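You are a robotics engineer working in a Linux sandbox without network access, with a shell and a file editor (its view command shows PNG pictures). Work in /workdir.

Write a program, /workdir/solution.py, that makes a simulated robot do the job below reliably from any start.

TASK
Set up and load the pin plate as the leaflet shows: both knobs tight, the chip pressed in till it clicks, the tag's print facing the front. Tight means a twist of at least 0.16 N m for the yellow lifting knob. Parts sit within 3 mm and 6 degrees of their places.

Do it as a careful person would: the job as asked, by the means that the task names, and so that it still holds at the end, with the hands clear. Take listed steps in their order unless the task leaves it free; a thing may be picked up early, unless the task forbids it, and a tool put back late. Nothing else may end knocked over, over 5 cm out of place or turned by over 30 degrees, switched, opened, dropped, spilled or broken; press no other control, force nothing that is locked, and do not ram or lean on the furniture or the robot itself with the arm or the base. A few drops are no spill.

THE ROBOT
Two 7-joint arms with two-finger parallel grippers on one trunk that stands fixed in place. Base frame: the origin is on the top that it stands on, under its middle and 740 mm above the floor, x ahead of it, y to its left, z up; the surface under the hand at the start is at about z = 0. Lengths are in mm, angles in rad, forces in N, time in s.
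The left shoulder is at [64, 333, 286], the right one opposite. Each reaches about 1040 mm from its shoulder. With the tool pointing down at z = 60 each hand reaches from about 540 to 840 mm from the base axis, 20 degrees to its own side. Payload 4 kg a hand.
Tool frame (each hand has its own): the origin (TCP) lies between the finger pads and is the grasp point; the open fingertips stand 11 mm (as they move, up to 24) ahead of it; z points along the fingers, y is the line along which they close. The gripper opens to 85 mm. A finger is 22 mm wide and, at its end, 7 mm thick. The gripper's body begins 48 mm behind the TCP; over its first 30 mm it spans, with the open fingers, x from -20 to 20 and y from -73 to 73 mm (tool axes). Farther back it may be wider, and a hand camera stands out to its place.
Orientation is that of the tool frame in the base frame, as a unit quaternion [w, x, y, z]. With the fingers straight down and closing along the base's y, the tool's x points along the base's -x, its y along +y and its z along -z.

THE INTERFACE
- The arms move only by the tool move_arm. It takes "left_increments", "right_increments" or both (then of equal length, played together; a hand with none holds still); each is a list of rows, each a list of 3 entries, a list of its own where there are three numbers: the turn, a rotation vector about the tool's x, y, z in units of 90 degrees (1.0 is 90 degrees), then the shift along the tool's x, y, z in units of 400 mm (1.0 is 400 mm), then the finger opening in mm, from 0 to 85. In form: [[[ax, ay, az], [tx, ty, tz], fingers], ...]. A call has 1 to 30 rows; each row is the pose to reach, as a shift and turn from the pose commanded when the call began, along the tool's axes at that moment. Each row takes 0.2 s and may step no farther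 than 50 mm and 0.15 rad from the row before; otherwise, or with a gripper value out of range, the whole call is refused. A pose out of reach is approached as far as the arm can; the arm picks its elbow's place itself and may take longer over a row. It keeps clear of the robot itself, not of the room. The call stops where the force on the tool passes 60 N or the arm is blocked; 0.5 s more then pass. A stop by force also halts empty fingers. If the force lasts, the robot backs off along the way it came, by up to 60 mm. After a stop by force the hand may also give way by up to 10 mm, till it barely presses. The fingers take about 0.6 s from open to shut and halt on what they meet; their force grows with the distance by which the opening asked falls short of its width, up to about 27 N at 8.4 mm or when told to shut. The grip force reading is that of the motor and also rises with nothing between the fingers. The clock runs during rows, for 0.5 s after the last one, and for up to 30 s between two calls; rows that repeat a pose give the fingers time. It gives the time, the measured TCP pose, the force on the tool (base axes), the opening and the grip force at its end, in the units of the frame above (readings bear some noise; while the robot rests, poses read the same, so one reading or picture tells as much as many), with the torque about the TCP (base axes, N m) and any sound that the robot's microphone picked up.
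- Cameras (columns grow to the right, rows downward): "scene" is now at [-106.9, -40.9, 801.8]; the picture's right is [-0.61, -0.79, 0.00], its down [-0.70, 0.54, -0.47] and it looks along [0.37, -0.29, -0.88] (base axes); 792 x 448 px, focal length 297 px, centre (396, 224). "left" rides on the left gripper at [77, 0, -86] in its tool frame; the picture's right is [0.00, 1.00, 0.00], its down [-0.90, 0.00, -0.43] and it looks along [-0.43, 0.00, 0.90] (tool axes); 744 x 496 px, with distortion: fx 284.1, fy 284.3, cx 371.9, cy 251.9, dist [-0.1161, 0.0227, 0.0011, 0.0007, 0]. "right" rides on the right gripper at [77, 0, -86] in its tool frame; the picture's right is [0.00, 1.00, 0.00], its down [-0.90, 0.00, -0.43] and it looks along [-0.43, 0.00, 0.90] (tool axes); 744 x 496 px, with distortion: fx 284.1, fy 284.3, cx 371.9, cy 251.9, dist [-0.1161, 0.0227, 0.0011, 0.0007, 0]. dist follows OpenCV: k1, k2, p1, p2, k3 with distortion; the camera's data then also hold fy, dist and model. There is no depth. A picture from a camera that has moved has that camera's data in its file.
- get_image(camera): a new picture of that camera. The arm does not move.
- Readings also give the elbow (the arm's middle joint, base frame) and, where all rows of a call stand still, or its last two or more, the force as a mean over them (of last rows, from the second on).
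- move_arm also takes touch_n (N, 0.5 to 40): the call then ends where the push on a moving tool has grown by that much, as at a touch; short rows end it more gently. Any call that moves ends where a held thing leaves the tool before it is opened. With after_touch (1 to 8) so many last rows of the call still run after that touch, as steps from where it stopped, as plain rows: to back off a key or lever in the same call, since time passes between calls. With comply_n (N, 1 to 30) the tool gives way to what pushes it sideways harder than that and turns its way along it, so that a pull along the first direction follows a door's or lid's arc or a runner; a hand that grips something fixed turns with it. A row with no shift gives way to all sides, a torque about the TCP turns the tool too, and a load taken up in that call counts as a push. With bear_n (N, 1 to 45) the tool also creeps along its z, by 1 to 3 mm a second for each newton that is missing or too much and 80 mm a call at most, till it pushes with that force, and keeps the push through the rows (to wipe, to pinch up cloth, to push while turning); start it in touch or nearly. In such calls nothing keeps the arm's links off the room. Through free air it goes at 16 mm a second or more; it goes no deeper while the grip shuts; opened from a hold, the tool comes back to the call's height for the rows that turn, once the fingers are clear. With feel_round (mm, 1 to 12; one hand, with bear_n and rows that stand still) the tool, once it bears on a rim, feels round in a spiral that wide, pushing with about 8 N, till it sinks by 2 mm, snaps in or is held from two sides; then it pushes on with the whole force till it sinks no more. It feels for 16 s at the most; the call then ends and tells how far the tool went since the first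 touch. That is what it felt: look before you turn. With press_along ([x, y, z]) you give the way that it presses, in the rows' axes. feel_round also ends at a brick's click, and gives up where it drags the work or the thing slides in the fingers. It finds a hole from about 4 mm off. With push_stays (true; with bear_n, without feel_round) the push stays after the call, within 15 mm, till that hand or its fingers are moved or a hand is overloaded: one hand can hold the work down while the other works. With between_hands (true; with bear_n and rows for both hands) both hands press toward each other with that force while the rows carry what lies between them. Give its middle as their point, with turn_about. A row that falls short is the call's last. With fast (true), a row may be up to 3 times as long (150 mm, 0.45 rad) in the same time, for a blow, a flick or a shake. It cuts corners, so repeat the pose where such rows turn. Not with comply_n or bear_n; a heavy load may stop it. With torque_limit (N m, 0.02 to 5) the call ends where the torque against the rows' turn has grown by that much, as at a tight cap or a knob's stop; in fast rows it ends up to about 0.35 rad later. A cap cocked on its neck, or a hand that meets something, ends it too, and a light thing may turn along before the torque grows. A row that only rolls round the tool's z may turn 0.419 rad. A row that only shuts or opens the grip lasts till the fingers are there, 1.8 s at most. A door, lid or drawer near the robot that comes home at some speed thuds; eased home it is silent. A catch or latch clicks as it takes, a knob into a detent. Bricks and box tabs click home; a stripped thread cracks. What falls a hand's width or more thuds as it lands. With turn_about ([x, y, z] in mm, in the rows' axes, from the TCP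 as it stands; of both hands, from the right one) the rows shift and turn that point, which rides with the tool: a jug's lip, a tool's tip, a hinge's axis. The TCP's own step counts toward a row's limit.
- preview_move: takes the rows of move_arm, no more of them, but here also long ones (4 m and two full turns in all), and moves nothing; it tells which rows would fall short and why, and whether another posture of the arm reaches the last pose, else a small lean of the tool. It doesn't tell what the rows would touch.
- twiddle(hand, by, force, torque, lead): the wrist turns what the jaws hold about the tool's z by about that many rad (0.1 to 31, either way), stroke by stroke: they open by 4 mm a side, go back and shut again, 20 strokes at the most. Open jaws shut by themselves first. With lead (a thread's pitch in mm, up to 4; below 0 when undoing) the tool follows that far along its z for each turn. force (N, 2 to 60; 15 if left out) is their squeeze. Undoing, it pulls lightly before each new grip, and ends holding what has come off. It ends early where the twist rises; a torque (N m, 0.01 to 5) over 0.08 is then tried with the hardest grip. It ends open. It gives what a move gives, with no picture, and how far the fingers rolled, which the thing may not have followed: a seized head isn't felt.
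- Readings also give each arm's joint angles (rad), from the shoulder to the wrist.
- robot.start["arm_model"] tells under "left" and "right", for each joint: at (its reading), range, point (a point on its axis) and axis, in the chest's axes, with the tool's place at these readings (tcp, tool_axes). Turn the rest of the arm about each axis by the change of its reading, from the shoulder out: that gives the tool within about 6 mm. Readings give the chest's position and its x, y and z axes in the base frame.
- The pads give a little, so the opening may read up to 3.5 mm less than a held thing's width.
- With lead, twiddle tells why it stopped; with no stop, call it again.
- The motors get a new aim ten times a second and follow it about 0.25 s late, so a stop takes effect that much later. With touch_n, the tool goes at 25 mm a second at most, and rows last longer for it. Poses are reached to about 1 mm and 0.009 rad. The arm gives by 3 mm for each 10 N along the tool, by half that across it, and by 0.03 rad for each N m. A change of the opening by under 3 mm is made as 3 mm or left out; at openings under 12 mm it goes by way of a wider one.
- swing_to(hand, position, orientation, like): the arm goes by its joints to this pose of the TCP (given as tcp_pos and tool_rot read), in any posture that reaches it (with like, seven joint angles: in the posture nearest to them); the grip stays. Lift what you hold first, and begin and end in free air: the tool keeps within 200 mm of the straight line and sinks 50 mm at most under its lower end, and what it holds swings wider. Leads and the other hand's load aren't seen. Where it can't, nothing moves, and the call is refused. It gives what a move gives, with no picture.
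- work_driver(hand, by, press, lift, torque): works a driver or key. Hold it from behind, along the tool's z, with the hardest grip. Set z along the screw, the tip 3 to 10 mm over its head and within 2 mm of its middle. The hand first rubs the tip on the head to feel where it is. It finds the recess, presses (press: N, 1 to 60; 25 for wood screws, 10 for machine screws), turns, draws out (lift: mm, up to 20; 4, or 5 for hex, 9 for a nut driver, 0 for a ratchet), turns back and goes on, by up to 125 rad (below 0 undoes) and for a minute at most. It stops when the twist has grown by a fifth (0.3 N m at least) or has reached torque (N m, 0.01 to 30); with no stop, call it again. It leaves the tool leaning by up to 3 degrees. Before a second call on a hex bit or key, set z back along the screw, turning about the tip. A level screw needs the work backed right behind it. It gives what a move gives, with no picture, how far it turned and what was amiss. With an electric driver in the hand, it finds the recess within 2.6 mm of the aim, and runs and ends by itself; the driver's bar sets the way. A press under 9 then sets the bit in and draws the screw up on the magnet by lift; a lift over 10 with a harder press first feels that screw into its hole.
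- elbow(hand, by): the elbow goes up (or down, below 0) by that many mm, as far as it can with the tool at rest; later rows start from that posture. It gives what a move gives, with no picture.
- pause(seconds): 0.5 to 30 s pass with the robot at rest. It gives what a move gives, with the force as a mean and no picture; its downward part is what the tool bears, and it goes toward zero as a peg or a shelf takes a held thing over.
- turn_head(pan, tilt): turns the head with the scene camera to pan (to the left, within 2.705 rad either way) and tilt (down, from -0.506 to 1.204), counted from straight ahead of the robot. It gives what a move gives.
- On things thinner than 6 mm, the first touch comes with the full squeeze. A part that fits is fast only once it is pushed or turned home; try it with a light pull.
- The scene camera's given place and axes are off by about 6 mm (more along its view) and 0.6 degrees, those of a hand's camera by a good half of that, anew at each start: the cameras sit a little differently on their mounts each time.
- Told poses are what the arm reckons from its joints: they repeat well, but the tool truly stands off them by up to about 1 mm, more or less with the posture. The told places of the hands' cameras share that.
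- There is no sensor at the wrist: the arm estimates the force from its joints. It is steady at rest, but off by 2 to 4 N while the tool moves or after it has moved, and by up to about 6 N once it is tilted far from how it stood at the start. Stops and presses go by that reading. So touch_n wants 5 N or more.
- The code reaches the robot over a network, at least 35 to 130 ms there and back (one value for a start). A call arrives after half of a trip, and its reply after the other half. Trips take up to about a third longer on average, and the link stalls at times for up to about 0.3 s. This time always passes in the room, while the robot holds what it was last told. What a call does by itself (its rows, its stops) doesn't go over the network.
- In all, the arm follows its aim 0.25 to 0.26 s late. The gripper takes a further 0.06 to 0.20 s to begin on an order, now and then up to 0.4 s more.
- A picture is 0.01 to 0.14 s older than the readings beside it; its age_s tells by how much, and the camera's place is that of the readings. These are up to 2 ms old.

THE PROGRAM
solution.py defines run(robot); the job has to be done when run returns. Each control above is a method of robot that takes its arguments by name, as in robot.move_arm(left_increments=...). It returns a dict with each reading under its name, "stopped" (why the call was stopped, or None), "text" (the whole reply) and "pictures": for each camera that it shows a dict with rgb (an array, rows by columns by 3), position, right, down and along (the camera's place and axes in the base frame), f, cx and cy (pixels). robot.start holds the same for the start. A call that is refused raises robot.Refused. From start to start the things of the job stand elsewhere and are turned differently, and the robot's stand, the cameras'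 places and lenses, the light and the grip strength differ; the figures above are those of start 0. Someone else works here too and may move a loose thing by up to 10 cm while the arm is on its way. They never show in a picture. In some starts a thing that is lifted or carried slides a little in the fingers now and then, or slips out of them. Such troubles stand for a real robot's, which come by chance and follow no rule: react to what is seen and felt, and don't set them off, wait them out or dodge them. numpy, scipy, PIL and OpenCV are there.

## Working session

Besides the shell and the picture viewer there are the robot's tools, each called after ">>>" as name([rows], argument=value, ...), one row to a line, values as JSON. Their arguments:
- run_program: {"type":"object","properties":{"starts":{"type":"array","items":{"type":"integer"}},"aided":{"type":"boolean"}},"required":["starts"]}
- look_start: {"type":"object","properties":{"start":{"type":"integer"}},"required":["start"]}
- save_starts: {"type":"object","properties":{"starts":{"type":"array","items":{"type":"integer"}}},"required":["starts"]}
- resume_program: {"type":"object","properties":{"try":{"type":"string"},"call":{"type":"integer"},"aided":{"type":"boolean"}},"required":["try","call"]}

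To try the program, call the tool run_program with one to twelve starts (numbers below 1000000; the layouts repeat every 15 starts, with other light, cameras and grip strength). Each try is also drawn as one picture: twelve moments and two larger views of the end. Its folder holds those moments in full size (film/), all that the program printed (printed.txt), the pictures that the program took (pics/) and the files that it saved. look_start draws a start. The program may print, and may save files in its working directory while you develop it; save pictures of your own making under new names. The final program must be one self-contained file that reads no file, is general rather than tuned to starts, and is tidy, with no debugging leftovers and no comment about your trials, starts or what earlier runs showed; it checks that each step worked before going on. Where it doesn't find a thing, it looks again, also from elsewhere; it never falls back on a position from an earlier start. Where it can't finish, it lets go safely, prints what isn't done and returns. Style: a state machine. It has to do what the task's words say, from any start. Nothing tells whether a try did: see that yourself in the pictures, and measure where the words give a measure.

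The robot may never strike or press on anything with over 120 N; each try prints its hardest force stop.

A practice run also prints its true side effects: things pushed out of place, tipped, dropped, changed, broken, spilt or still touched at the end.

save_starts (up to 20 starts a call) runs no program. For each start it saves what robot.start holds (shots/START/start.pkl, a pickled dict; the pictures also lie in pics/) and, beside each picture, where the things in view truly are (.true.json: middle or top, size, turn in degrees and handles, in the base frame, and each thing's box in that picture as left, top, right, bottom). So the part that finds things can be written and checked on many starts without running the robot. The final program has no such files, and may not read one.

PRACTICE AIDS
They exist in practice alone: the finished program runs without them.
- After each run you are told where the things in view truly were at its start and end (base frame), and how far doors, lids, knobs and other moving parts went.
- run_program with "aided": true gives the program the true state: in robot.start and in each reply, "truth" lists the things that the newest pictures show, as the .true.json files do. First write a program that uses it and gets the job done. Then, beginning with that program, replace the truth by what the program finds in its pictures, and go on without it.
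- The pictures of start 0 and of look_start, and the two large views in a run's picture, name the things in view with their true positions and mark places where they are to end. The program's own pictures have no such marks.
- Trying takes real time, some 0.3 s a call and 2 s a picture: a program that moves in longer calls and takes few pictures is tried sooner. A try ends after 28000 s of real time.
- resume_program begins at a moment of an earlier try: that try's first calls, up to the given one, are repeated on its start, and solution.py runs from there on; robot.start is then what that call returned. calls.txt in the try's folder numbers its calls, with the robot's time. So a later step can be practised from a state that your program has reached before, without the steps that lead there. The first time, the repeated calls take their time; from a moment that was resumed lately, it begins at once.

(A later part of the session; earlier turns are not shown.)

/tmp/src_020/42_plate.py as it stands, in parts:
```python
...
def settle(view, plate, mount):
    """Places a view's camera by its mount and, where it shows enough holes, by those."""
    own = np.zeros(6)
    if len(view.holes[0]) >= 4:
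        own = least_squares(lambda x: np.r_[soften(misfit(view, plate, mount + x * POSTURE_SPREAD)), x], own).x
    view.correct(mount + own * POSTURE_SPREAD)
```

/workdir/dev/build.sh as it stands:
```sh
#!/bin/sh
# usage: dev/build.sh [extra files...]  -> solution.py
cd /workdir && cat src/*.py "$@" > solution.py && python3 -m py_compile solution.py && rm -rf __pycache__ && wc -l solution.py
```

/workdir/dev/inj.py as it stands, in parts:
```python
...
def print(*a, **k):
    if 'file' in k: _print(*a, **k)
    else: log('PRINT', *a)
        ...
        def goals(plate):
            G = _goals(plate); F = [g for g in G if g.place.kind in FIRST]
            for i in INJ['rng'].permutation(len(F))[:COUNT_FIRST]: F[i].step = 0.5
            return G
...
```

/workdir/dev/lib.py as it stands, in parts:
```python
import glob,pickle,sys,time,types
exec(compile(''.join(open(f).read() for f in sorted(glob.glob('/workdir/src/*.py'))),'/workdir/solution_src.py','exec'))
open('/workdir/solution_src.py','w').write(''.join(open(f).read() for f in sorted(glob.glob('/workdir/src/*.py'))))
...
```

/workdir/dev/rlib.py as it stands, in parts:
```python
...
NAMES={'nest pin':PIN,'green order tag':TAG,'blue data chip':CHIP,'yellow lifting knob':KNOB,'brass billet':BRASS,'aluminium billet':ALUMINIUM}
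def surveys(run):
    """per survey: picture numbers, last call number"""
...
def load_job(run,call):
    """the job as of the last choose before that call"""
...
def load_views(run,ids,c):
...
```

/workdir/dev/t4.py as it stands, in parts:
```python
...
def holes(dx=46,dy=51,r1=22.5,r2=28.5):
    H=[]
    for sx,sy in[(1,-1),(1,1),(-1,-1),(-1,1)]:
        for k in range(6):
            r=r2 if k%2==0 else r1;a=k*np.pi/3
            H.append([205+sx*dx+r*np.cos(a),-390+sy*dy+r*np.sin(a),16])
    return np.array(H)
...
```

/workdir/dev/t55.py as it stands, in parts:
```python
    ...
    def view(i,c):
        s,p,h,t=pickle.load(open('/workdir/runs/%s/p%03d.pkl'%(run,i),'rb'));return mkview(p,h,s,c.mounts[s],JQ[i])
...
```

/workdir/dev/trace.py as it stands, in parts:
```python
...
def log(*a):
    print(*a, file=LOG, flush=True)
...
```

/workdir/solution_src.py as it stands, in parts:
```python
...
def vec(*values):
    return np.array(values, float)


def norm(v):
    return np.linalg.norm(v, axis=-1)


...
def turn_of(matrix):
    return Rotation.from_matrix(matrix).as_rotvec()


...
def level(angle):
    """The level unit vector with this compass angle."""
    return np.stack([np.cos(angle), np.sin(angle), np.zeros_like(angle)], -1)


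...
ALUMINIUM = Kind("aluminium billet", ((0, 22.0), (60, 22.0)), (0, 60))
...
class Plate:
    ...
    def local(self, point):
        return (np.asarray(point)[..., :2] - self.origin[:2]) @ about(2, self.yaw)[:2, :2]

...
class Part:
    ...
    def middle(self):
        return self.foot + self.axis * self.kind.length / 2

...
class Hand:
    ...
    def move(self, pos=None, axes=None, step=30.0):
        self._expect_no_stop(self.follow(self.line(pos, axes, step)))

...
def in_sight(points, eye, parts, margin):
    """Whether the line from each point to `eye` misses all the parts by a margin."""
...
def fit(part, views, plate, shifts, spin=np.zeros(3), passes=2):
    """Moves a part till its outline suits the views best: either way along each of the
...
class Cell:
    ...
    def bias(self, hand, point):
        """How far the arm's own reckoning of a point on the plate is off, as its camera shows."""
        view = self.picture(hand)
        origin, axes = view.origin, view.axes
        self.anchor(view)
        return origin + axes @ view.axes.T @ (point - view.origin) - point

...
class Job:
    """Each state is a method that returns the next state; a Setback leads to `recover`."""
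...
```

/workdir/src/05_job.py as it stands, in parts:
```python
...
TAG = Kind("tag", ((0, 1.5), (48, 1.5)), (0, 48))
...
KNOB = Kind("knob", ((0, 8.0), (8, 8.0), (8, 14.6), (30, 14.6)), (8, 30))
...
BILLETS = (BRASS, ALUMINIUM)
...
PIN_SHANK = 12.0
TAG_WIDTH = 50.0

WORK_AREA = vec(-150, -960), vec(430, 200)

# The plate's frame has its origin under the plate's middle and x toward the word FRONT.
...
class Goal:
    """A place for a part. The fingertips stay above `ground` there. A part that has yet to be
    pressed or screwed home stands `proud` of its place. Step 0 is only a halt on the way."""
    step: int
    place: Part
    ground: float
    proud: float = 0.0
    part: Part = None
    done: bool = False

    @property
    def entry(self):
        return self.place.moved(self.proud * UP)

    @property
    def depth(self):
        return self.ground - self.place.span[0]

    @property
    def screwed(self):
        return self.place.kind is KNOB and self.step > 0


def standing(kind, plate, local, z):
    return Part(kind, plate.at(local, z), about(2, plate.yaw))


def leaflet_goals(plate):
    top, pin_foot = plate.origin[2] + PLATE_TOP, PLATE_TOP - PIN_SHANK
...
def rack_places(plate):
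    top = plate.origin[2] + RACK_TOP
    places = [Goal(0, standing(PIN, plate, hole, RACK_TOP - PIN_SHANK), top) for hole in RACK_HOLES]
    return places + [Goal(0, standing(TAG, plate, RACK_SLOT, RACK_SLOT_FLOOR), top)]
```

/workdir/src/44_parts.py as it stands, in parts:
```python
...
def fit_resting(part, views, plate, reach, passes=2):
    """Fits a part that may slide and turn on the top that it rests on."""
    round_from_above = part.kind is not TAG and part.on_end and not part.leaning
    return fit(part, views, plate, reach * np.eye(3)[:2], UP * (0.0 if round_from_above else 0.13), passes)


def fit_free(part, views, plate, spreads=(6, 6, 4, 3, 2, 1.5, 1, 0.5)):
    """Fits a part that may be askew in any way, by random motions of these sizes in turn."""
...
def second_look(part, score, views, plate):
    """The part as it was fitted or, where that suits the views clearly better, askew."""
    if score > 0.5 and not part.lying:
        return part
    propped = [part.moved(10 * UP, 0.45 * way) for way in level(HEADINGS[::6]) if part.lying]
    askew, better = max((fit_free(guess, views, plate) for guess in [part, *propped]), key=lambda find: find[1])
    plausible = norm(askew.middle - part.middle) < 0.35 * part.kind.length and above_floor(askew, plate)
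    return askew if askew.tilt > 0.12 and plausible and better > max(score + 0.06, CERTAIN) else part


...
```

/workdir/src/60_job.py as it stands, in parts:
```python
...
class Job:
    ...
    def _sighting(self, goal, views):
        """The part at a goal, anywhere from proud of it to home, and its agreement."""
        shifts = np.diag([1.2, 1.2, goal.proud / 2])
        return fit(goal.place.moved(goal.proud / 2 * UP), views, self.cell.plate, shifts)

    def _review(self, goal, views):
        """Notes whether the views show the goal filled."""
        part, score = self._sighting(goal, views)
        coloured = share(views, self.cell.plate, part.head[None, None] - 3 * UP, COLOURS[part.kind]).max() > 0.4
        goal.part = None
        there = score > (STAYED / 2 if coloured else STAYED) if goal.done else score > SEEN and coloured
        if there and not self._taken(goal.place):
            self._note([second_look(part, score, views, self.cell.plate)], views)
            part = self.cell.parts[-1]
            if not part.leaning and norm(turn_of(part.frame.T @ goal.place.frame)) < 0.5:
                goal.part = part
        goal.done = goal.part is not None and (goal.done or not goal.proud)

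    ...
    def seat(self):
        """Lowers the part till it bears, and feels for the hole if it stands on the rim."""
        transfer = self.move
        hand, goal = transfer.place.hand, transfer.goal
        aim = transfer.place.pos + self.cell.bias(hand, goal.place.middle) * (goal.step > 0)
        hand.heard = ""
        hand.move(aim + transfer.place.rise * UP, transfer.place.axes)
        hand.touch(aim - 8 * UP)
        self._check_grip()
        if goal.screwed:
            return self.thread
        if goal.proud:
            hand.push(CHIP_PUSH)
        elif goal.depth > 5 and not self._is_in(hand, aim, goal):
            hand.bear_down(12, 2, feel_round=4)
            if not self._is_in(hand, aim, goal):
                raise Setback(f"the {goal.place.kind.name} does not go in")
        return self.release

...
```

View /workdir/pics/t84.png

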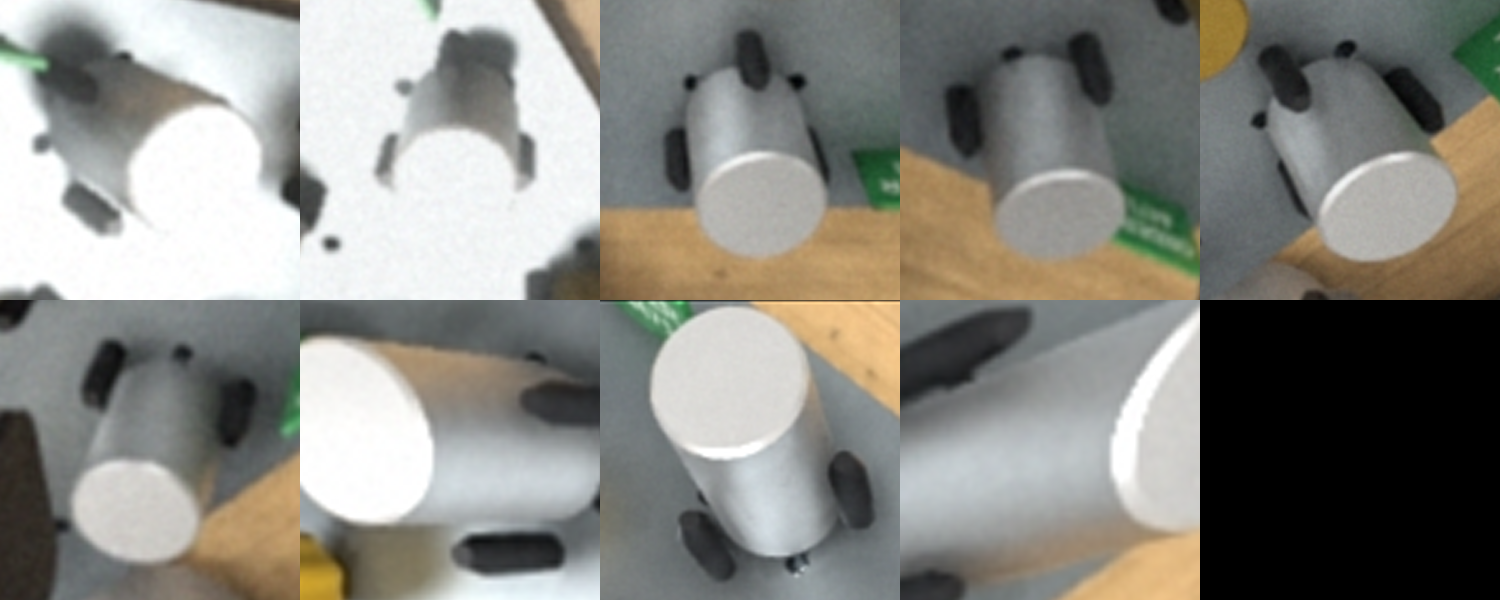

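```bash
cd /workdir; sed -i 's/    if len(view.holes\[0\]) >= 4:\n        own/X/' src/42_plate.py; python3 - <<'E'
p='/workdir/src/42_plate.py';s=open(p).read()
a='''    """Places a view's camera by its mount and, where it shows enough holes, by those."""
    own = np.zeros(6)
    if len(view.holes[0]) >= 4:
'''
b='''    """Places a view's camera by its mount and by the holes that it shows."""
    own = np.zeros(6)
    if len(view.holes[0]):
'''
assert a in s
import shutil;shutil.copytree('/workdir/src','/workdir/dev/src_bak36')
open(p,'w').write(s.replace(a,b))
E
cat > dev/t85.py <<'E'
exec(open('/workdir/dev/rlib.py').read())
E=[]
for f in sorted(glob.glob('/workdir/runs/03[35]_*/log.txt')+glob.glob('/workdir/runs/026_*/log.txt')):
    run=f.split('/')[-2];ids,call=surveys(run)[-1];J=load_job(run,call);c=J.cell
    if not all(g.done for g in J.goals): continue
    V,T=load_views(run,ids,c);T0=T
    txt=open(f).read()
    pl={tuple(np.round([float(x) for x in m[1].split()][:2])):m for m in re.finditer(r'FETCH \w+ billet \[[^\]]*\][LU]?->\[([^\]]*)\] (\w+) c\S+ open(\d+) pick\(([^)]*)\) place\(l(\S+) h(\S+)\)',txt)}
    y0=np.round((c.plate.origin[1]+390)/50)*50-390
    for g in J.goals[-4:]:
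        others=[o.place for o in J.goals if o is not g]
        W=[v for v in V if in_sight(g.place.head,v.origin,others,3)]
        p,s=fit(g.place,W,c.plate,np.diag([3,3,0.]))
        p2,s2=fit(g.place,W,c.plate,np.diag([3,3,3.]))
        m=min(pl.items(),key=lambda kv:norm(np.array(kv[0])-g.place.middle[:2]))[1]
        o=[o for o in T if NAMES[o['name']] is g.place.kind and norm(np.array(o['centre'])-g.place.middle)<10]
        t=np.array(o[0]['centre'][:2])-(vec(200,y0)+c.plate.local(g.place.middle)) if o else vec(np.nan,np.nan)
        h=np.radians(float(m[6]));d=(p.middle-g.place.middle)[:2];d2=(p2.middle-g.place.middle)
        E.append((*d,*t,*d2[:2]))
        print(run,g.place.kind.name[:3],m[2][0],'lean',m[5],'holes',sum(len(v.holes[0]) for v in V),'meas',d,'%.2f'%s,d2,'true',t,'along x/y of tool',np.array([d@level(h)[:2],d@level(h+np.pi/2)[:2]]),'*'*int(norm(d)>1.8))
E=np.array(E);E=E[~np.isnan(E).any(1)];print(len(E),(E[:,:2]-E[:,2:4]).mean(0),(E[:,:2]-E[:,2:4]).std(0),(E[:,4:]-E[:,2:4]).mean(0),(E[:,4:]-E[:,2:4]).std(0),E[:,2:4].mean(0),E[:,2:4].std(0))
E
OPENBLAS_NUM_THREADS=1 python3 dev/t85.py | cut -c1-200
```

```text
026_start70 bra l lean -22 holes 27 meas [-0.57 -0.59] 0.50 [-0.84 -0.72 -1.9 ] true [nan nan] along x/y of tool [-0.7  -0.42] 
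026_start70 alu r lean -45 holes 27 meas [ 0.75 -0.73] 0.47 [ 0.48 -0.89 -1.02] true [nan nan] along x/y of tool [1.01 0.28] 
026_start70 alu l lean 22 holes 27 meas [-1.12  0.77] 0.52 [-1.26  0.78 -0.96] true [nan nan] along x/y of tool [-0.11 -1.36] 
026_start70 bra r lean -11 holes 27 meas [0.15 0.34] 0.49 [-0.1   0.29 -1.41] true [nan nan] along x/y of tool [-0.22  0.3 ] 
026_start71 bra l lean -22 holes 27 meas [-0.98  1.25] 0.53 [-1.3   1.22 -1.34] true [nan nan] along x/y of tool [-0.62  1.46] 
026_start71 alu r lean -45 holes 27 meas [-0.6   1.43] 0.49 [-0.87  1.17 -0.94] true [nan nan] along x/y of tool [-1.54  0.19] 
026_start71 alu l lean 22 holes 27 meas [-0.05 -1.  ] 0.55 [-0.13 -1.04 -0.64] true [nan nan] along x/y of tool [0.89 0.45] 
026_start71 bra r lean -11 holes 27 meas [-0.31  0.04] 0.49 [-0.44 -0.03 -0.85] true [nan nan] along x/y of tool [-0.19 -0.25] 
026_start72 bra l lean 45 holes 27 meas [ 0.92 -1.35] 0.50 [ 0.61 -1.55 -1.55] true [nan nan] along x/y of tool [-0.12  1.63] 
026_start72 alu l lean 56 holes 27 meas [ 0.62 -1.8 ] 0.47 [ 0.4  -2.   -0.99] true [nan nan] along x/y of tool [1.25 1.44] *
026_start72 alu r lean -11 holes 27 meas [ 0.23 -0.6 ] 0.54 [ 0.13 -0.66 -0.83] true [nan nan] along x/y of tool [ 0.23 -0.6 ] 
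026_start72 bra r lean -11 holes 27 meas [1.3  0.76] 0.51 [ 1.12  0.71 -1.04] true [nan nan] along x/y of tool [-0.01  1.5 ] 
026_start73 bra l lean -22 holes 26 meas [ 0.37 -1.06] 0.50 [-0.03 -1.27 -1.81] true [nan nan] along x/y of tool [-0.21 -1.11] 
026_start73 alu r lean -22 holes 26 meas [ 1.34 -0.19] 0.48 [ 1.09 -0.49 -1.21] true [nan nan] along x/y of tool [0.83 1.06] 
026_start73 alu l lean 22 holes 26 meas [ 0.91 -0.02] 0.55 [ 0.82 -0.09 -0.67] true [nan nan] along x/y of tool [-0.44  0.8 ] 
026_start73 bra r lean -11 holes 26 meas [0.55 1.44] 0.51 [ 0.43  1.38 -1.13] true [nan nan] along x/y of tool [-0.97  1.2 ] 
026_start74 bra l lean -22 holes 28 meas [ 0.25 -1.04] 0.53 [-0.05 -1.12 -1.39] true [nan nan] along x/y of tool [-0.3  -1.02] 
026_start74 alu r lean -22 holes 28 meas [-0.27  0.37] 0.50 [-0.53  0.1  -0.97] true [nan nan] along x/y of tool [-0.45 -0.05] 
026_start74 alu l lean 22 holes 28 meas [-0.52  0.46] 0.56 [-0.64  0.42 -0.85] true [nan nan] along x/y of tool [-0.14 -0.68] 
026_start74 bra r lean -11 holes 28 meas [-1.09  1.12] 0.54 [-1.24  1.08 -1.28] true [nan nan] along x/y of tool [-1.52 -0.38] 
026_start75 bra l lean -22 holes 28 meas [ 0.12 -1.37] 0.51 [-0.19 -1.49 -1.59] true [nan nan] along x/y of tool [-0.24 -1.35] 
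026_start75 alu r lean -22 holes 28 meas [-1.65  0.9 ] 0.48 [-1.9   0.66 -0.93] true [nan nan] along x/y of tool [-1.6  -0.98] *
026_start75 alu l lean 22 holes 28 meas [ 0.27 -0.08] 0.54 [ 0.13 -0.11 -0.87] true [nan nan] along x/y of tool [-0.06  0.28] 
026_start75 bra r lean -11 holes 28 meas [-1.14 -0.  ] 0.50 [-1.23 -0.09 -1.04] true [nan nan] along x/y of tool [-0.57 -0.99] 
026_start76 bra r lean 45 holes 25 meas [ 0.74 -1.02] 0.49 [ 0.47 -0.96 -0.89] true [nan nan] along x/y of tool [-0.74  1.02] 
026_start76 alu r lean 34 holes 25 meas [ 1.05 -0.28] 0.52 [ 0.89 -0.31 -0.2 ] true [nan nan] along x/y of tool [-1.05  0.28] 
026_start76 alu r lean 34 holes 25 meas [-0.04 -1.11] 0.56 [-0.17 -1.08 -0.89] true [nan nan] along x/y of tool [0.04 1.11] 
026_start76 bra r lean 56 holes 25 meas [-1.11  0.43] 0.52 [-1.36  0.1  -1.42] true [nan nan] along x/y of tool [ 1.11 -0.43] 
026_start77 bra l lean -22 holes 27 meas [-0.62 -0.32] 0.51 [-0.81 -0.33 -1.92] true [nan nan] along x/y of tool [-0.69  0.03] 
026_start77 alu r lean -22 holes 27 meas [-0.28 -0.32] 0.47 [-0.44 -0.57 -1.  ] true [nan nan] along x/y of tool [ 0.14 -0.4 ] 
026_start77 alu l lean 22 holes 27 meas [-0.35  0.77] 0.55 [-0.44  0.72 -0.95] true [nan nan] along x/y of tool [-0.49 -0.68] 
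026_start77 bra r lean -11 holes 27 meas [0.83 0.26] 0.51 [ 0.76  0.14 -0.89] true [nan nan] along x/y of tool [0.19 0.85] 
026_start78 bra l lean -22 holes 28 meas [-0.89  0.28] 0.52 [-1.23  0.19 -1.41] true [nan nan] along x/y of tool [-0.63  0.69] 
026_start78 alu r lean -22 holes 28 meas [0.37 1.66] 0.49 [ 0.14  1.45 -0.93] true [nan nan] along x/y of tool [-1.25  1.15] 
026_start78 alu l lean 11 holes 28 meas [-0.7   1.13] 0.56 [-0.84  1.07 -0.89] true [nan nan] along x/y of tool [-0.63 -1.17] 
026_start78 bra r lean -11 holes 28 meas [1.3  0.18] 0.53 [ 1.2   0.11 -0.87] true [nan nan] along x/y of tool [0.5  1.22] 
026_start79 bra l lean -22 holes 27 meas [-0.28 -1.02] 0.52 [-0.59 -1.14 -1.45] true [nan nan] along x/y of tool [-0.75 -0.75] 
026_start79 alu l lean 22 holes 27 meas [ 1.1  -0.26] 0.48 [ 0.87 -0.54 -1.01] true [nan nan] along x/y of tool [-0.32  1.08] 
026_start79 alu r lean -11 holes 27 meas [-0.23 -0.3 ] 0.53 [-0.34 -0.33 -0.92] true [nan nan] along x/y of tool [-0.23 -0.3 ] 
026_start79 bra r lean -11 holes 27 meas [0.93 1.13] 0.51 [ 0.75  1.07 -1.05] true [nan nan] along x/y of tool [-0.51  1.37] 
026_start80 bra l lean -22 holes 27 meas [0.3  0.15] 0.53 [-0.04  0.06 -1.47] true [nan nan] along x/y of tool [ 0.34 -0.02] 
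026_start80 alu l lean -22 holes 27 meas [0.47 0.45] 0.49 [ 0.22  0.14 -1.04] true [nan nan] along x/y of tool [ 0.62 -0.18] 
026_start80 alu r lean -22 holes 27 meas [0.99 0.74] 0.54 [ 0.9   0.62 -0.96] true [nan nan] along x/y of tool [0.99 0.74] 
026_start80 bra r lean -11 holes 27 meas [0.75 0.1 ] 0.51 [ 0.59 -0.01 -1.05] true [nan nan] along x/y of tool [0.29 0.7 ] 
026_start81 bra l lean -22 holes 28 meas [-0.82 -0.07] 0.52 [-1.   -0.23 -1.92] true [nan nan] along x/y of tool [-0.81  0.14] 
026_start81 alu r lean -22 holes 28 meas [-0.15  0.84] 0.49 [-0.33  0.69 -0.42] true [nan nan] along x/y of tool [-0.8   0.29] 
026_start81 alu l lean 22 holes 28 meas [-0.36  0.05] 0.55 [-0.5   0.05 -1.2 ] true [nan nan] along x/y of tool [ 0.13 -0.33] 
026_start81 bra r lean -11 holes 28 meas [0.16 0.44] 0.51 [ 0.03  0.41 -1.  ] true [nan nan] along x/y of tool [-0.3   0.36] 
033_start82 bra l lean -22 holes 27 meas [-0.67 -1.41] 0.50 [-1.05 -1.63 -1.72] true [nan nan] along x/y of tool [-1.28 -0.89] 
033_start82 alu r lean 56 holes 27 meas [1.23 0.71] 0.47 [ 0.97  0.44 -1.01] true [nan nan] along x/y of tool [ 0.   -1.42] 
033_start82 alu l lean -22 holes 27 meas [ 1.11 -0.85] 0.52 [ 1.04 -0.94 -0.88] true [nan nan] along x/y of tool [-1.29 -0.53] 
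033_start82 bra r lean -11 holes 27 meas [2.1  0.44] 0.53 [ 2.03  0.36 -0.82] true [nan nan] along x/y of tool [0.67 2.04] *
033_start83 bra r lean -22 holes 26 meas [ 1.19 -0.06] 0.50 [ 0.8  -0.39 -1.48] true [nan nan] along x/y of tool [0.64 1.01] 
033_start83 alu r lean -11 holes 26 meas [0.03 0.83] 0.53 [-0.17  0.75 -0.98] true [nan nan] along x/y of tool [0.03 0.83] 
033_start83 alu r lean -22 holes 26 meas [0.52 2.07] 0.46 [ 0.23  1.94 -0.77] true [nan nan] along x/y of tool [-1.54  1.49] *
033_start83 bra r lean -45 holes 26 meas [0.65 1.88] 0.51 [ 0.33  1.33 -1.53] true [nan nan] along x/y of tool [-1.95 -0.37] *
033_start84 bra r lean -22 holes 26 meas [ 0.39 -0.34] 0.50 [-0.08 -0.78 -1.52] true [nan nan] along x/y of tool [0.49 0.17] 
033_start84 alu r lean -22 holes 26 meas [-0.37  0.77] 0.54 [-0.45  0.68 -0.5 ] true [nan nan] along x/y of tool [-0.85  0.06] 
033_start84 alu r lean -22 holes 26 meas [-0.83  1.04] 0.44 [-1.07  0.96 -0.65] true [nan nan] along x/y of tool [-1.32 -0.2 ] 
033_start84 bra r lean -22 holes 26 meas [-0.24  1.55] 0.52 [-0.45  1.1  -1.03] true [nan nan] along x/y of tool [-1.46  0.56] 
033_start85 bra l lean -22 holes 26 meas [ 0.16 -0.13] 0.51 [-0.18 -0.37 -1.62] true [nan nan] along x/y of tool [ 0.12 -0.17] 
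033_start85 alu l lean 22 holes 26 meas [1.12 0.08] 0.47 [ 0.9  -0.17 -1.01] true [nan nan] along x/y of tool [-0.63  0.93] 
033_start85 alu l lean -11 holes 26 meas [ 0.07 -0.38] 0.54 [-0.02 -0.49 -0.96] true [nan nan] along x/y of tool [-0.29 -0.25] 
033_start85 bra r lean -11 holes 26 meas [0.41 0.36] 0.50 [ 0.26  0.22 -1.48] true [nan nan] along x/y of tool [-0.1   0.54] 
033_start86 bra l lean -22 holes 27 meas [ 0.26 -1.25] 0.51 [-0.14 -1.47 -1.84] true [nan nan] along x/y of tool [-0.07 -1.28] 
033_start86 alu r lean -45 holes 27 meas [0.23 1.68] 0.51 [ 0.05  1.62 -0.73] true [nan nan] along x/y of tool [-1.34  1.04] 
033_start86 alu l lean 22 holes 27 meas [ 0.92 -1.53] 0.55 [ 0.85 -1.57 -0.54] true [nan nan] along x/y of tool [0.87 1.56] 
033_start86 bra r lean -11 holes 27 meas [0.53 0.15] 0.48 [ 0.3   0.08 -1.34] true [nan nan] along x/y of tool [0.14 0.54] 
033_start87 bra l lean 45 holes 26 meas [ 0.38 -0.83] 0.51 [ 0.05 -1.05 -1.73] true [nan nan] along x/y of tool [0.09 0.91] 
033_start87 alu l lean 56 holes 26 meas [-0.21 -1.13] 0.49 [-0.31 -1.17 -0.41] true [nan nan] along x/y of tool [1.09 0.38] 
033_start87 alu r lean -22 holes 26 meas [-1.13 -1.11] 0.56 [-1.23 -1.14 -1.  ] true [nan nan] along x/y of tool [-1.13 -1.11] 
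033_start87 bra r lean -56 holes 26 meas [-0.73 -0.76] 0.50 [-0.85 -0.87 -1.15] true [nan nan] along x/y of tool [-0.73 -0.76] 
033_start88 bra l lean -22 holes 27 meas [-0.43 -1.59] 0.53 [-0.74 -1.81 -1.59] true [nan nan] along x/y of tool [-1.17 -1.16] 
033_start88 alu r lean -22 holes 27 meas [0.94 1.69] 0.49 [ 0.71  1.37 -1.01] true [nan nan] along x/y of tool [-0.99  1.66] *
033_start88 alu l lean 22 holes 27 meas [-0.02 -1.21] 0.56 [-0.13 -1.24 -0.75] true [nan nan] along x/y of tool [1.06 0.58] 
033_start88 bra r lean -11 holes 27 meas [0.4  1.16] 0.52 [ 0.19  1.15 -1.35] true [nan nan] along x/y of tool [-0.8   0.93] 
033_start89 bra l lean -22 holes 27 meas [ 0.49 -0.01] 0.54 [ 0.19 -0.08 -1.54] true [nan nan] along x/y of tool [ 0.42 -0.25] 
033_start89 alu r lean -22 holes 27 meas [0.27 1.49] 0.50 [ 0.04  1.18 -1.06] true [nan nan] along x/y of tool [-1.16  0.98] 
033_start89 alu l lean 22 holes 27 meas [-0.11  0.6 ] 0.56 [-0.2   0.51 -0.98] true [nan nan] along x/y of tool [-0.46 -0.39] 
033_start89 bra r lean -11 holes 27 meas [1.09 0.4 ] 0.54 [ 1.    0.32 -1.02] true [nan nan] along x/y of tool [0.2  1.14] 
033_start90 bra l lean -22 holes 28 meas [-1.07 -0.76] 0.53 [-1.4  -0.91 -1.39] true [nan nan] along x/y of tool [-1.23 -0.46] 
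033_start90 alu r lean -22 holes 28 meas [0.37 0.81] 0.49 [ 0.18  0.59 -0.87] true [nan nan] along x/y of tool [-0.51  0.73] 
033_start90 alu l lean 22 holes 28 meas [ 0.23 -0.68] 0.55 [ 0.13 -0.7  -0.92] true [nan nan] along x/y of tool [0.47 0.53] 
033_start90 bra r lean -11 holes 28 meas [0.64 0.86] 0.53 [ 0.49  0.8  -0.89] true [nan nan] along x/y of tool [-0.43  0.98] 
033_start91 bra r lean 56 holes 28 meas [-0.15  0.33] 0.49 [-0.47  0.03 -1.57] true [nan nan] along x/y of tool [ 0.36 -0.04] 
033_start91 alu r lean -56 holes 28 meas [ 0.67 -1.19] 0.47 [ 0.42 -1.33 -0.72] true [nan nan] along x/y of tool [ 1.37 -0.02] 
033_start91 alu r lean 22 holes 28 meas [ 0.07 -1.75] 0.53 [ 0.01 -1.75 -0.44] true [nan nan] along x/y of tool [-1.55  0.82] 
033_start91 bra r lean 56 holes 28 meas [1.39 1.68] 0.49 [ 1.24  1.46 -0.99] true [nan nan] along x/y of tool [ 2.15 -0.37] *
033_start92 bra l lean -22 holes 27 meas [-0.8  -1.71] 0.52 [-1.04 -1.82 -1.35] true [nan nan] along x/y of tool [-1.55 -1.08] *
033_start92 alu r lean -22 holes 27 meas [-0.91  0.49] 0.49 [-1.08  0.36 -0.83] true [nan nan] along x/y of tool [-0.88 -0.55] 
033_start92 alu l lean 22 holes 27 meas [ 0.32 -1.87] 0.56 [ 0.24 -1.91 -0.92] true [nan nan] along x/y of tool [1.46 1.21] *
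033_start92 bra r lean -11 holes 27 meas [0.02 0.06] 0.51 [-0.05 -0.02 -0.98] true [nan nan] along x/y of tool [-0.04  0.05] 
033_start95 bra l lean -22 holes 27 meas [ 0.39 -0.08] 0.54 [ 0.1  -0.12 -1.57] true [nan nan] along x/y of tool [ 0.3  -0.27] 
033_start95 alu l lean -22 holes 27 meas [-0.94 -0.98] 0.51 [-1.14 -1.09 -0.79] true [nan nan] along x/y of tool [-1.31  0.33] 
033_start95 alu r lean -11 holes 27 meas [-0.09  0.49] 0.55 [-0.23  0.52 -0.93] true [nan nan] along x/y of tool [-0.09  0.49] 
033_start95 bra r lean -11 holes 27 meas [0.34 0.57] 0.51 [ 0.17  0.51 -1.32] true [nan nan] along x/y of tool [0.01 0.66] 
035_start60 bra r lean -45 holes 28 meas [-0.22  0.96] 0.52 [-0.54  0.89 -1.49] true [-1.  1.] along x/y of tool [-0.22  0.96] 
035_start60 alu l lean -45 holes 28 meas [1.17 1.38] 0.48 [ 0.98  1.11 -0.92] true [1. 1.] along x/y of tool [ 1.78 -0.33] *
035_start60 alu l lean -56 holes 28 meas [ 0.2  -0.05] 0.54 [ 0.12 -0.11 -0.82] true [0. 0.] along x/y of tool [ 0.06 -0.2 ] 
035_start60 bra r lean -11 holes 28 meas [0.47 1.43] 0.52 [ 0.36  1.31 -1.3 ] true [1. 1.] along x/y of tool [-0.31  1.48] 
035_start65 bra l lean -45 holes 27 meas [-1.01 -1.48] 0.52 [-1.25 -1.62 -1.25] true [-1. -2.] along x/y of tool [-1.36 -1.17] 
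035_start65 alu l lean -22 holes 27 meas [ 0.46 -1.69] 0.49 [ 0.37 -1.85 -0.74] true [ 1. -2.] along x/y of tool [-1.23 -1.25] 
035_start65 alu l lean 11 holes 27 meas [-0.02 -0.56] 0.55 [-0.12 -0.58 -0.86] true [0. 0.] along x/y of tool [ 0.48 -0.3 ] 
035_start65 bra r lean -11 holes 27 meas [0.39 0.92] 0.53 [ 0.28  0.83 -1.18] true [0. 0.] along x/y of tool [-0.61  0.8 ] 
035_start67 bra r lean -56 holes 28 meas [ 0.85 -0.03] 0.50 [ 0.52 -0.19 -1.67] true [1. 0.] along x/y of tool [0.82 0.19] 
035_start67 alu l lean 56 holes 28 meas [ 1.32 -1.27] 0.48 [ 1.16 -1.38 -0.91] true [ 1. -1.] along x/y of tool [0.44 1.77] *
035_start67 alu l lean 56 holes 28 meas [ 0.76 -1.36] 0.53 [ 0.67 -1.42 -0.73] true [ 1. -1.] along x/y of tool [0.8  1.34] 
035_start67 bra r lean -11 holes 28 meas [1.3  0.17] 0.49 [ 1.09  0.07 -1.54] true [1. 0.] along x/y of tool [0.5  1.21] 
035_start69 bra r lean -22 holes 24 meas [1.06 0.65] 0.51 [ 0.73  0.42 -1.35] true [0. 1.] along x/y of tool [-0.04  1.24] 
035_start69 alu l lean 56 holes 24 meas [-0.73  0.1 ] 0.54 [-0.92 -0.01 -0.93] true [-1.  0.] along x/y of tool [ 0.28 -0.68] 
035_start69 alu l lean 45 holes 24 meas [0.27 0.89] 0.46 [-0.01  0.79 -0.71] true [-1.  0.] along x/y of tool [-0.91 -0.21] 
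035_start69 bra l lean 45 holes 24 meas [0.85 1.01] 0.52 [ 0.63  0.6  -1.11] true [0. 1.] along x/y of tool [-1.01  0.85] 
035_start70 bra l lean -22 holes 27 meas [-1.05 -1.62] 0.49 [-1.34 -1.79 -1.44] true [-1. -2.] along x/y of tool [-1.43 -1.29] *
035_start70 alu l lean -22 holes 27 meas [-1.33 -0.85] 0.48 [-1.54 -0.92 -0.81] true [-2. -1.] along x/y of tool [-1.4   0.73] 
035_start70 alu r lean 56 holes 27 meas [-0.55  0.91] 0.52 [-0.65  0.86 -0.85] true [0. 1.] along x/y of tool [1.07 0.02] 
035_start70 bra r lean -56 holes 27 meas [-1.24  0.72] 0.48 [-1.41  0.64 -1.38] true [-1.  1.] along x/y of tool [-1.24  0.72] 
035_start71 bra l lean -22 holes 27 meas [ 0.44 -1.55] 0.53 [ 0.1  -1.7  -1.57] true [ 0. -1.] along x/y of tool [ 0.03 -1.61] 
035_start71 alu l lean 56 holes 27 meas [ 0.22 -1.29] 0.49 [-0.01 -1.54 -1.11] true [ 0. -1.] along x/y of tool [1.01 0.83] 
035_start71 alu r lean -56 holes 27 meas [ 0.35 -1.1 ] 0.54 [ 0.27 -1.16 -0.81] true [ 0. -1.] along x/y of tool [-0.78 -0.85] 
035_start71 bra r lean -45 holes 27 meas [ 0.   -0.89] 0.50 [-0.14 -0.96 -0.99] true [ 0. -1.] along x/y of tool [ 0.77 -0.44] 
035_start72 bra l lean 45 holes 27 meas [ 1.54 -1.28] 0.51 [ 1.15 -1.48 -1.92] true [ 1. -1.] along x/y of tool [-0.69  1.88] *
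035_start72 alu l lean 56 holes 27 meas [ 0.55 -1.59] 0.47 [ 0.36 -1.82 -0.99] true [-0. -1.] along x/y of tool [1.1  1.28] 
035_start72 alu r lean -22 holes 27 meas [ 0.95 -0.42] 0.54 [ 0.85 -0.51 -0.94] true [1. 0.] along x/y of tool [ 0.95 -0.42] 
035_start72 bra r lean -56 holes 27 meas [ 0.96 -0.15] 0.51 [ 0.81 -0.22 -1.03] true [1. 0.] along x/y of tool [ 0.96 -0.15] 
035_start74 bra l lean -22 holes 28 meas [-0.57 -1.56] 0.53 [-0.79 -1.54 -1.61] true [-1. -1.] along x/y of tool [-1.27 -1.06] 
035_start74 alu r lean -22 holes 28 meas [-0.58  0.08] 0.51 [-0.9  -0.18 -1.02] true [-1.  0.] along x/y of tool [-0.36 -0.46] 
035_start74 alu l lean 22 holes 28 meas [-0.4   0.06] 0.55 [-0.51  0.01 -0.77] true [0. 0.] along x/y of tool [ 0.15 -0.38] 
035_start74 bra r lean -11 holes 28 meas [-1.21  0.04] 0.52 [-1.36 -0.01 -1.21] true [-1.  0.] along x/y of tool [-1.07 -0.57] 
32 [ 0.19 -0.01] [0.44 0.38] [-0.   -0.14] [0.4  0.39] [-0.03 -0.28] [0.85 0.91]
```

```bash
cd /workdir; python3 - <<'E'
def rep(p,a,b):
    s=open(p).read();assert s.count(a)==1,(p,a);open(p,'w').write(s.replace(a,b))
rep('src/05_job.py','''    pressed or screwed home stands `proud` of its place. Step 0 is only a halt on the way."""
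    step: int
    place: Part
    ground: float
    proud: float = 0.0
''','''    pressed or screwed home stands `proud` of its place. Step 0 is only a halt on the way.
    The hand aims off the place by `trim`."""
    step: int
    place: Part
    ground: float
    proud: float = 0.0
    trim: np.ndarray = field(default_factory=lambda: np.zeros(3))
''')
rep('src/05_job.py','''        return self.place.kind is KNOB and self.step > 0

''','''        return self.place.kind is KNOB and self.step > 0

    def met_by(self, part):
        """Whether a part that is at this goal sits as it should. Only a billet has room to be off the middle."""
        astray = part.kind in BILLETS and norm(part.middle - self.place.middle) > BILLET_LEEWAY
        return not astray and not part.leaning and norm(turn_of(part.frame.T @ self.place.frame)) < 0.5

''')
rep('src/05_job.py','''TAG_WIDTH = 50.0
''','''TAG_WIDTH = 50.0
# The 3 mm allowed, less the doubt in measuring it.
BILLET_LEEWAY = 2.2
''')
rep('src/60_job.py','''        shifts = np.diag([1.2, 1.2, goal.proud / 2])
''','''        play = 3.0 if goal.place.kind in BILLETS else 1.2
        shifts = np.diag([play, play, goal.proud / 2])
''')
rep('src/60_job.py','''            if not part.leaning and norm(turn_of(part.frame.T @ goal.place.frame)) < 0.5:
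                goal.part = part
''','''            if goal.met_by(part):
                goal.part = part
            elif goal.done and part.upright:
                # A part that has caught on a rim leans away from it, so the next try aims that way.
                goal.trim += 2.5 * part.axis * (1, 1, 0)
''')
rep('src/60_job.py','''        aim = transfer.place.pos + self.cell.bias(hand, goal.place.middle) * (goal.step > 0)
''','''        aim = transfer.place.pos + goal.trim + self.cell.bias(hand, goal.place.middle) * (goal.step > 0)
''')
rep('src/44_parts.py','''    if score > 0.5 and not part.lying:
''','''    if score > 0.5 and not part.lying and part.kind is not TAG:
''')
E
cat > dev/t86.py <<'E'
exec(open('/workdir/dev/rlib.py').read())
for f in sorted(glob.glob('/workdir/runs/03[35]_*/log.txt')+glob.glob('/workdir/runs/026_*/log.txt')):
    run=f.split('/')[-2];S=surveys(run);out=[]
    for ids,call in (S[0],S[-2],S[-1]):
        J=load_job(run,call);c=J.cell
        V,T=load_views(run,ids,c)
        if not J.goals:
            r=rack_places(c.plate)[-1].place;p,s=fit_resting(r,V,c.plate,1.5);W=V
        else:
            g=[g for g in J.goals if g.place.kind is TAG][0]
            if not g.done: continue
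            others=[o.place for o in J.goals if o is not g and o.part]
            W=[v for v in V if in_sight(g.place.head,v.origin,others,3)]
            p,s=J._sighting(g,W)
        a,b=fit_free(p,W,c.plate)
        out.append('%.2f>%.2f tilt %.2f %s'%(s,b,a.tilt,'ASKEW' if second_look(p,s,W,c.plate) is not p else ''))
    print(run,' | '.join(out))
E
OPENBLAS_NUM_THREADS=1 python3 dev/t86.py; cat dev/inj.py; cat dev/ev.sh
```

```text
026_start70 0.54>0.55 tilt 0.03  | 0.46>0.46 tilt 0.02  | 0.56>0.57 tilt 0.04 
026_start71 0.58>0.58 tilt 0.02  | 0.57>0.57 tilt 0.02  | 0.53>0.54 tilt 0.02 
026_start72 0.53>0.54 tilt 0.04  | 0.54>0.54 tilt 0.02  | 0.56>0.56 tilt 0.02 
026_start73 0.54>0.55 tilt 0.05  | 0.56>0.57 tilt 0.01  | 0.55>0.55 tilt 0.04 
026_start74 0.59>0.59 tilt 0.01  | 0.59>0.59 tilt 0.00  | 0.57>0.57 tilt 0.02 
026_start75 0.56>0.56 tilt 0.01  | 0.54>0.55 tilt 0.01  | 0.55>0.56 tilt 0.01 
026_start76 0.56>0.56 tilt 0.04  | 0.60>0.60 tilt 0.04  | 0.61>0.62 tilt 0.03 
026_start77 0.55>0.55 tilt 0.01  | 0.57>0.57 tilt 0.02  | 0.54>0.54 tilt 0.02 
026_start78 0.56>0.56 tilt 0.05  | 0.57>0.57 tilt 0.00  | 0.56>0.56 tilt 0.01 
026_start79 0.57>0.58 tilt 0.00  | 0.56>0.57 tilt 0.02  | 0.56>0.57 tilt 0.03 
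026_start80 0.56>0.56 tilt 0.01  | 0.52>0.52 tilt 0.06  | 0.53>0.53 tilt 0.03 
026_start81 0.58>0.58 tilt 0.02  | 0.57>0.57 tilt 0.02  | 0.56>0.57 tilt 0.01 
033_start82 0.56>0.56 tilt 0.01  | 0.56>0.56 tilt 0.01  | 0.56>0.56 tilt 0.01 
033_start83 0.54>0.55 tilt 0.04  | 0.63>0.64 tilt 0.03  | 0.64>0.65 tilt 0.03 
033_start84 0.56>0.55 tilt 0.05  | 0.61>0.63 tilt 0.01  | 0.63>0.64 tilt 0.02 
033_start85 0.54>0.55 tilt 0.00  | 0.49>0.50 tilt 0.03  | 0.55>0.56 tilt 0.02 
033_start86 0.56>0.56 tilt 0.04  | 0.56>0.57 tilt 0.02  | 0.55>0.56 tilt 0.01 
033_start87 0.54>0.55 tilt 0.05  | 0.53>0.53 tilt 0.02  | 0.56>0.57 tilt 0.02 
033_start88 0.58>0.59 tilt 0.04  | 0.59>0.59 tilt 0.00  | 0.58>0.58 tilt 0.01 
033_start89 0.58>0.58 tilt 0.04  | 0.59>0.59 tilt 0.01  | 0.59>0.59 tilt 0.02 
033_start90 0.57>0.59 tilt 0.04  | 0.60>0.60 tilt 0.01  | 0.58>0.59 tilt 0.03 
033_start91 0.55>0.54 tilt 0.04  | 0.59>0.60 tilt 0.01  | 0.60>0.62 tilt 0.02 
033_start92 0.56>0.57 tilt 0.07  | 0.60>0.61 tilt 0.01  | 0.59>0.60 tilt 0.00 
033_start95 0.58>0.58 tilt 0.02  | 0.59>0.59 tilt 0.01  | 0.56>0.57 tilt 0.01 
035_start51 0.56>0.57 tilt 0.01  | 0.57>0.58 tilt 0.01  | 0.55>0.56 tilt 0.01 
035_start60 0.57>0.57 tilt 0.04  | 0.59>0.59 tilt 0.01  | 0.56>0.57 tilt 0.02 
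035_start62 0.57>0.57 tilt 0.02  | 0.60>0.61 tilt 0.01  | 0.62>0.63 tilt 0.05 
035_start65 0.54>0.55 tilt 0.01  | 0.61>0.61 tilt 0.01  | 0.58>0.59 tilt 0.02 
035_start67 0.55>0.56 tilt 0.05  | 0.50>0.50 tilt 0.02  | 0.54>0.55 tilt 0.04 
035_start69 0.54>0.53 tilt 0.06  | 0.56>0.56 tilt 0.02  | 0.63>0.63 tilt 0.01 
035_start70 0.55>0.56 tilt 0.02  | 0.59>0.60 tilt 0.01  | 0.56>0.56 tilt 0.02 
035_start71 0.58>0.58 tilt 0.03  | 0.53>0.54 tilt 0.02  | 0.52>0.53 tilt 0.02 
035_start72 0.52>0.52 tilt 0.05  | 0.56>0.57 tilt 0.02  | 0.53>0.54 tilt 0.04 
035_start74 0.58>0.58 tilt 0.04  | 0.60>0.60 tilt 0.01  | 0.56>0.57 tilt 0.02 


# ======== development only: drops parts on purpose to practise the recovery
MOST_SETBACKS, MOST_MOVES = 40, 120
RATES = {PIN: 0.22, TAG: 0.5, CHIP: 0.4, KNOB: 0.35, BRASS: 0.25, ALUMINIUM: 0.25}
TIMES, MODES, FIRST, COUNT_FIRST = 1, ['lift', 'swing', 'swing', 'descent'], None, 0
INJ = dict(rng=None, mode=None, tried=[], n=0)
def print(*a, **k):
    if 'file' in k: _print(*a, **k)
    else: log('PRINT', *a)
def let_slip(hand, vel=np.zeros(3)):
    w = hand.opening; pos, axes = hand.aim
    poses = [(pos + vel * k, axes) for k in range(1, 6)]
    rows = hand.rows(poses)
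    for r in rows[2:]: r[2] = min(w + 5, 85)
    hand.call('move_arm', **{hand.side + '_increments': rows}); hand.aim = poses[-1]
    hand.grip(0); INJ['mode'] = None; INJ['n'] += 1
    log('DROP', INJ['n'], INJ['what'], 'at', hand.pos)
    if norm(vel): hand.move(pos)
_lift = Job.lift
def lift(self):
    t, rng = self.move, INJ['rng']; hand = t.pick.hand
    INJ['mode'] = None
    if t.goal.step and INJ['tried'].count(id(t.goal)) < TIMES:
        INJ['tried'].append(id(t.goal))
        if rng.uniform() < RATES[t.part.kind]:
            INJ['mode'] = rng.choice(MODES); INJ['what'] = (t.part.kind.name, str(INJ['mode']))
    if INJ['mode'] == 'lift':
        log('LIFT'); pos = hand.aim[0]
        hand.move(pos + 16 * UP, step=6); hand.move(pos + rng.uniform(16, t.pick.rise) * UP); let_slip(hand)
        hand.move(pos + t.pick.rise * UP); self._check_grip()
    return _lift(self)
Job.lift = lift
_swing = Hand.swing
def swing(self, q, splits=4):
    if INJ['mode'] == 'swing' and self.asked == 0:
        INJ['mode'] = None; a = self.joints; u = INJ['rng'].uniform(0.1, 0.85)
        _swing(self, a + u * (q - a))
        way = self.arm.forward(a + (u + 0.05) * (q - a))[0][7] - self.pos
        let_slip(self, unit(way * (1, 1, 0)) * INJ['rng'].uniform(5, 16))
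    _swing(self, q, splits)
Hand.swing = swing
_touch = Hand.touch
def touch(self, pos, axes=None, force=8.0):
    if INJ['mode'] == 'descent' and self.asked == 0:
        self.move(self.aim[0] + INJ['rng'].uniform(0, 0.6) * (pos - self.aim[0])); let_slip(self)
    return _touch(self, pos, axes, force)
Hand.touch = touch
SEEN_TRUTH = {}
_picture = Cell.picture
def picture(self, hand):
    v = _picture(self, hand)
    t = TRUTH[0] or []; t = t['things'] if isinstance(t, dict) else t
    for o in t: SEEN_TRUTH[(o['name'], *o['centre'])] = o
    return v
Cell.picture = picture
_survey = Job.survey
def survey(self):
    SEEN_TRUTH.clear()
    try: return _survey(self)
    finally:
        for o in SEEN_TRUTH.values():
            if o['centre'][1] > 190: continue
            near = min(self.cell.parts, key=lambda p: norm(p.middle - o['centre']), default=None)
            d = norm(near.middle - o['centre']) if near else 99
            if d > 4 or o['tilt'] > 3:
                log('  TRUE', o['name'], o['centre'], 'tilt', o['tilt'], 'yaw', o['yaw'], 'MISSED' if d > 4 else 'found', '%.1f' % d, near and near.axis)
Job.survey = survey
def run(robot):
    INJ['rng'] = np.random.default_rng(int(np.asarray(robot.start['pictures']['scene']['rgb'], np.int64).sum()))
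    J = Job(robot)
    if FIRST:
        _goals = leaflet_goals
        def goals(plate):
            G = _goals(plate); F = [g for g in G if g.place.kind in FIRST]
            for i in INJ['rng'].permutation(len(F))[:COUNT_FIRST]: F[i].step = 0.5
            return G
        globals()['leaflet_goals'] = goals
        _choose = Job.choose
        def choose(self):
            return _choose(self) if self.checked_step == 0.5 else self.leave
        Job.choose = choose
    J.run()
    _print('drops', INJ['n'], 'setbacks', J.setbacks, 'done', ''.join(str(int(g.done)) for g in J.goals))
#!/bin/sh
# usage: dev/ev.sh RUN  -> events of each start of a run
for d in /workdir/runs/$1_start*; do echo "== $d"; grep -E "^(DROP|PRINT|  TRUE|DRAG${2:+|$2})" $d/log.txt | grep -v -e "Not done" -e leaflet -e "soft jaw" -e "data chip.*tilt 180.*found" | uniq | cut -c1-${W:-165}; done
```

```bash
cd /workdir; cat > dev/inj2.py <<'E'


# ======== development only: aims off on purpose, to practise the corrections
_goals = leaflet_goals
RNG = [None]
def leaflet_goals(plate):
    G = _goals(plate)
    for g in G:
        if g.place.kind is TAG: g.trim += RNG[0].choice([-1, 1]) * 1.3 * g.place.frame[:, 1]
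        if g.place.kind in BILLETS and RNG[0].uniform() < 0.6:
            g.trim += 3.0 * level((g.place.kind is ALUMINIUM) * np.pi + RNG[0].integers(3) * 2 * np.pi / 3)
    return G
_release = Job.release
def release(self):
    log('  trim', self.move.goal.trim)
    if self.move.part.kind in BILLETS: self.move.goal.trim *= 0
    return _release(self)
Job.release = release
def run(robot):
    RNG[0] = np.random.default_rng(int(np.asarray(robot.start['pictures']['scene']['rgb'], np.int64).sum()))
    Job(robot).run()
E
dev/build.sh dev/trace.py dev/inj2.py
```

```text
2214 solution.py
```

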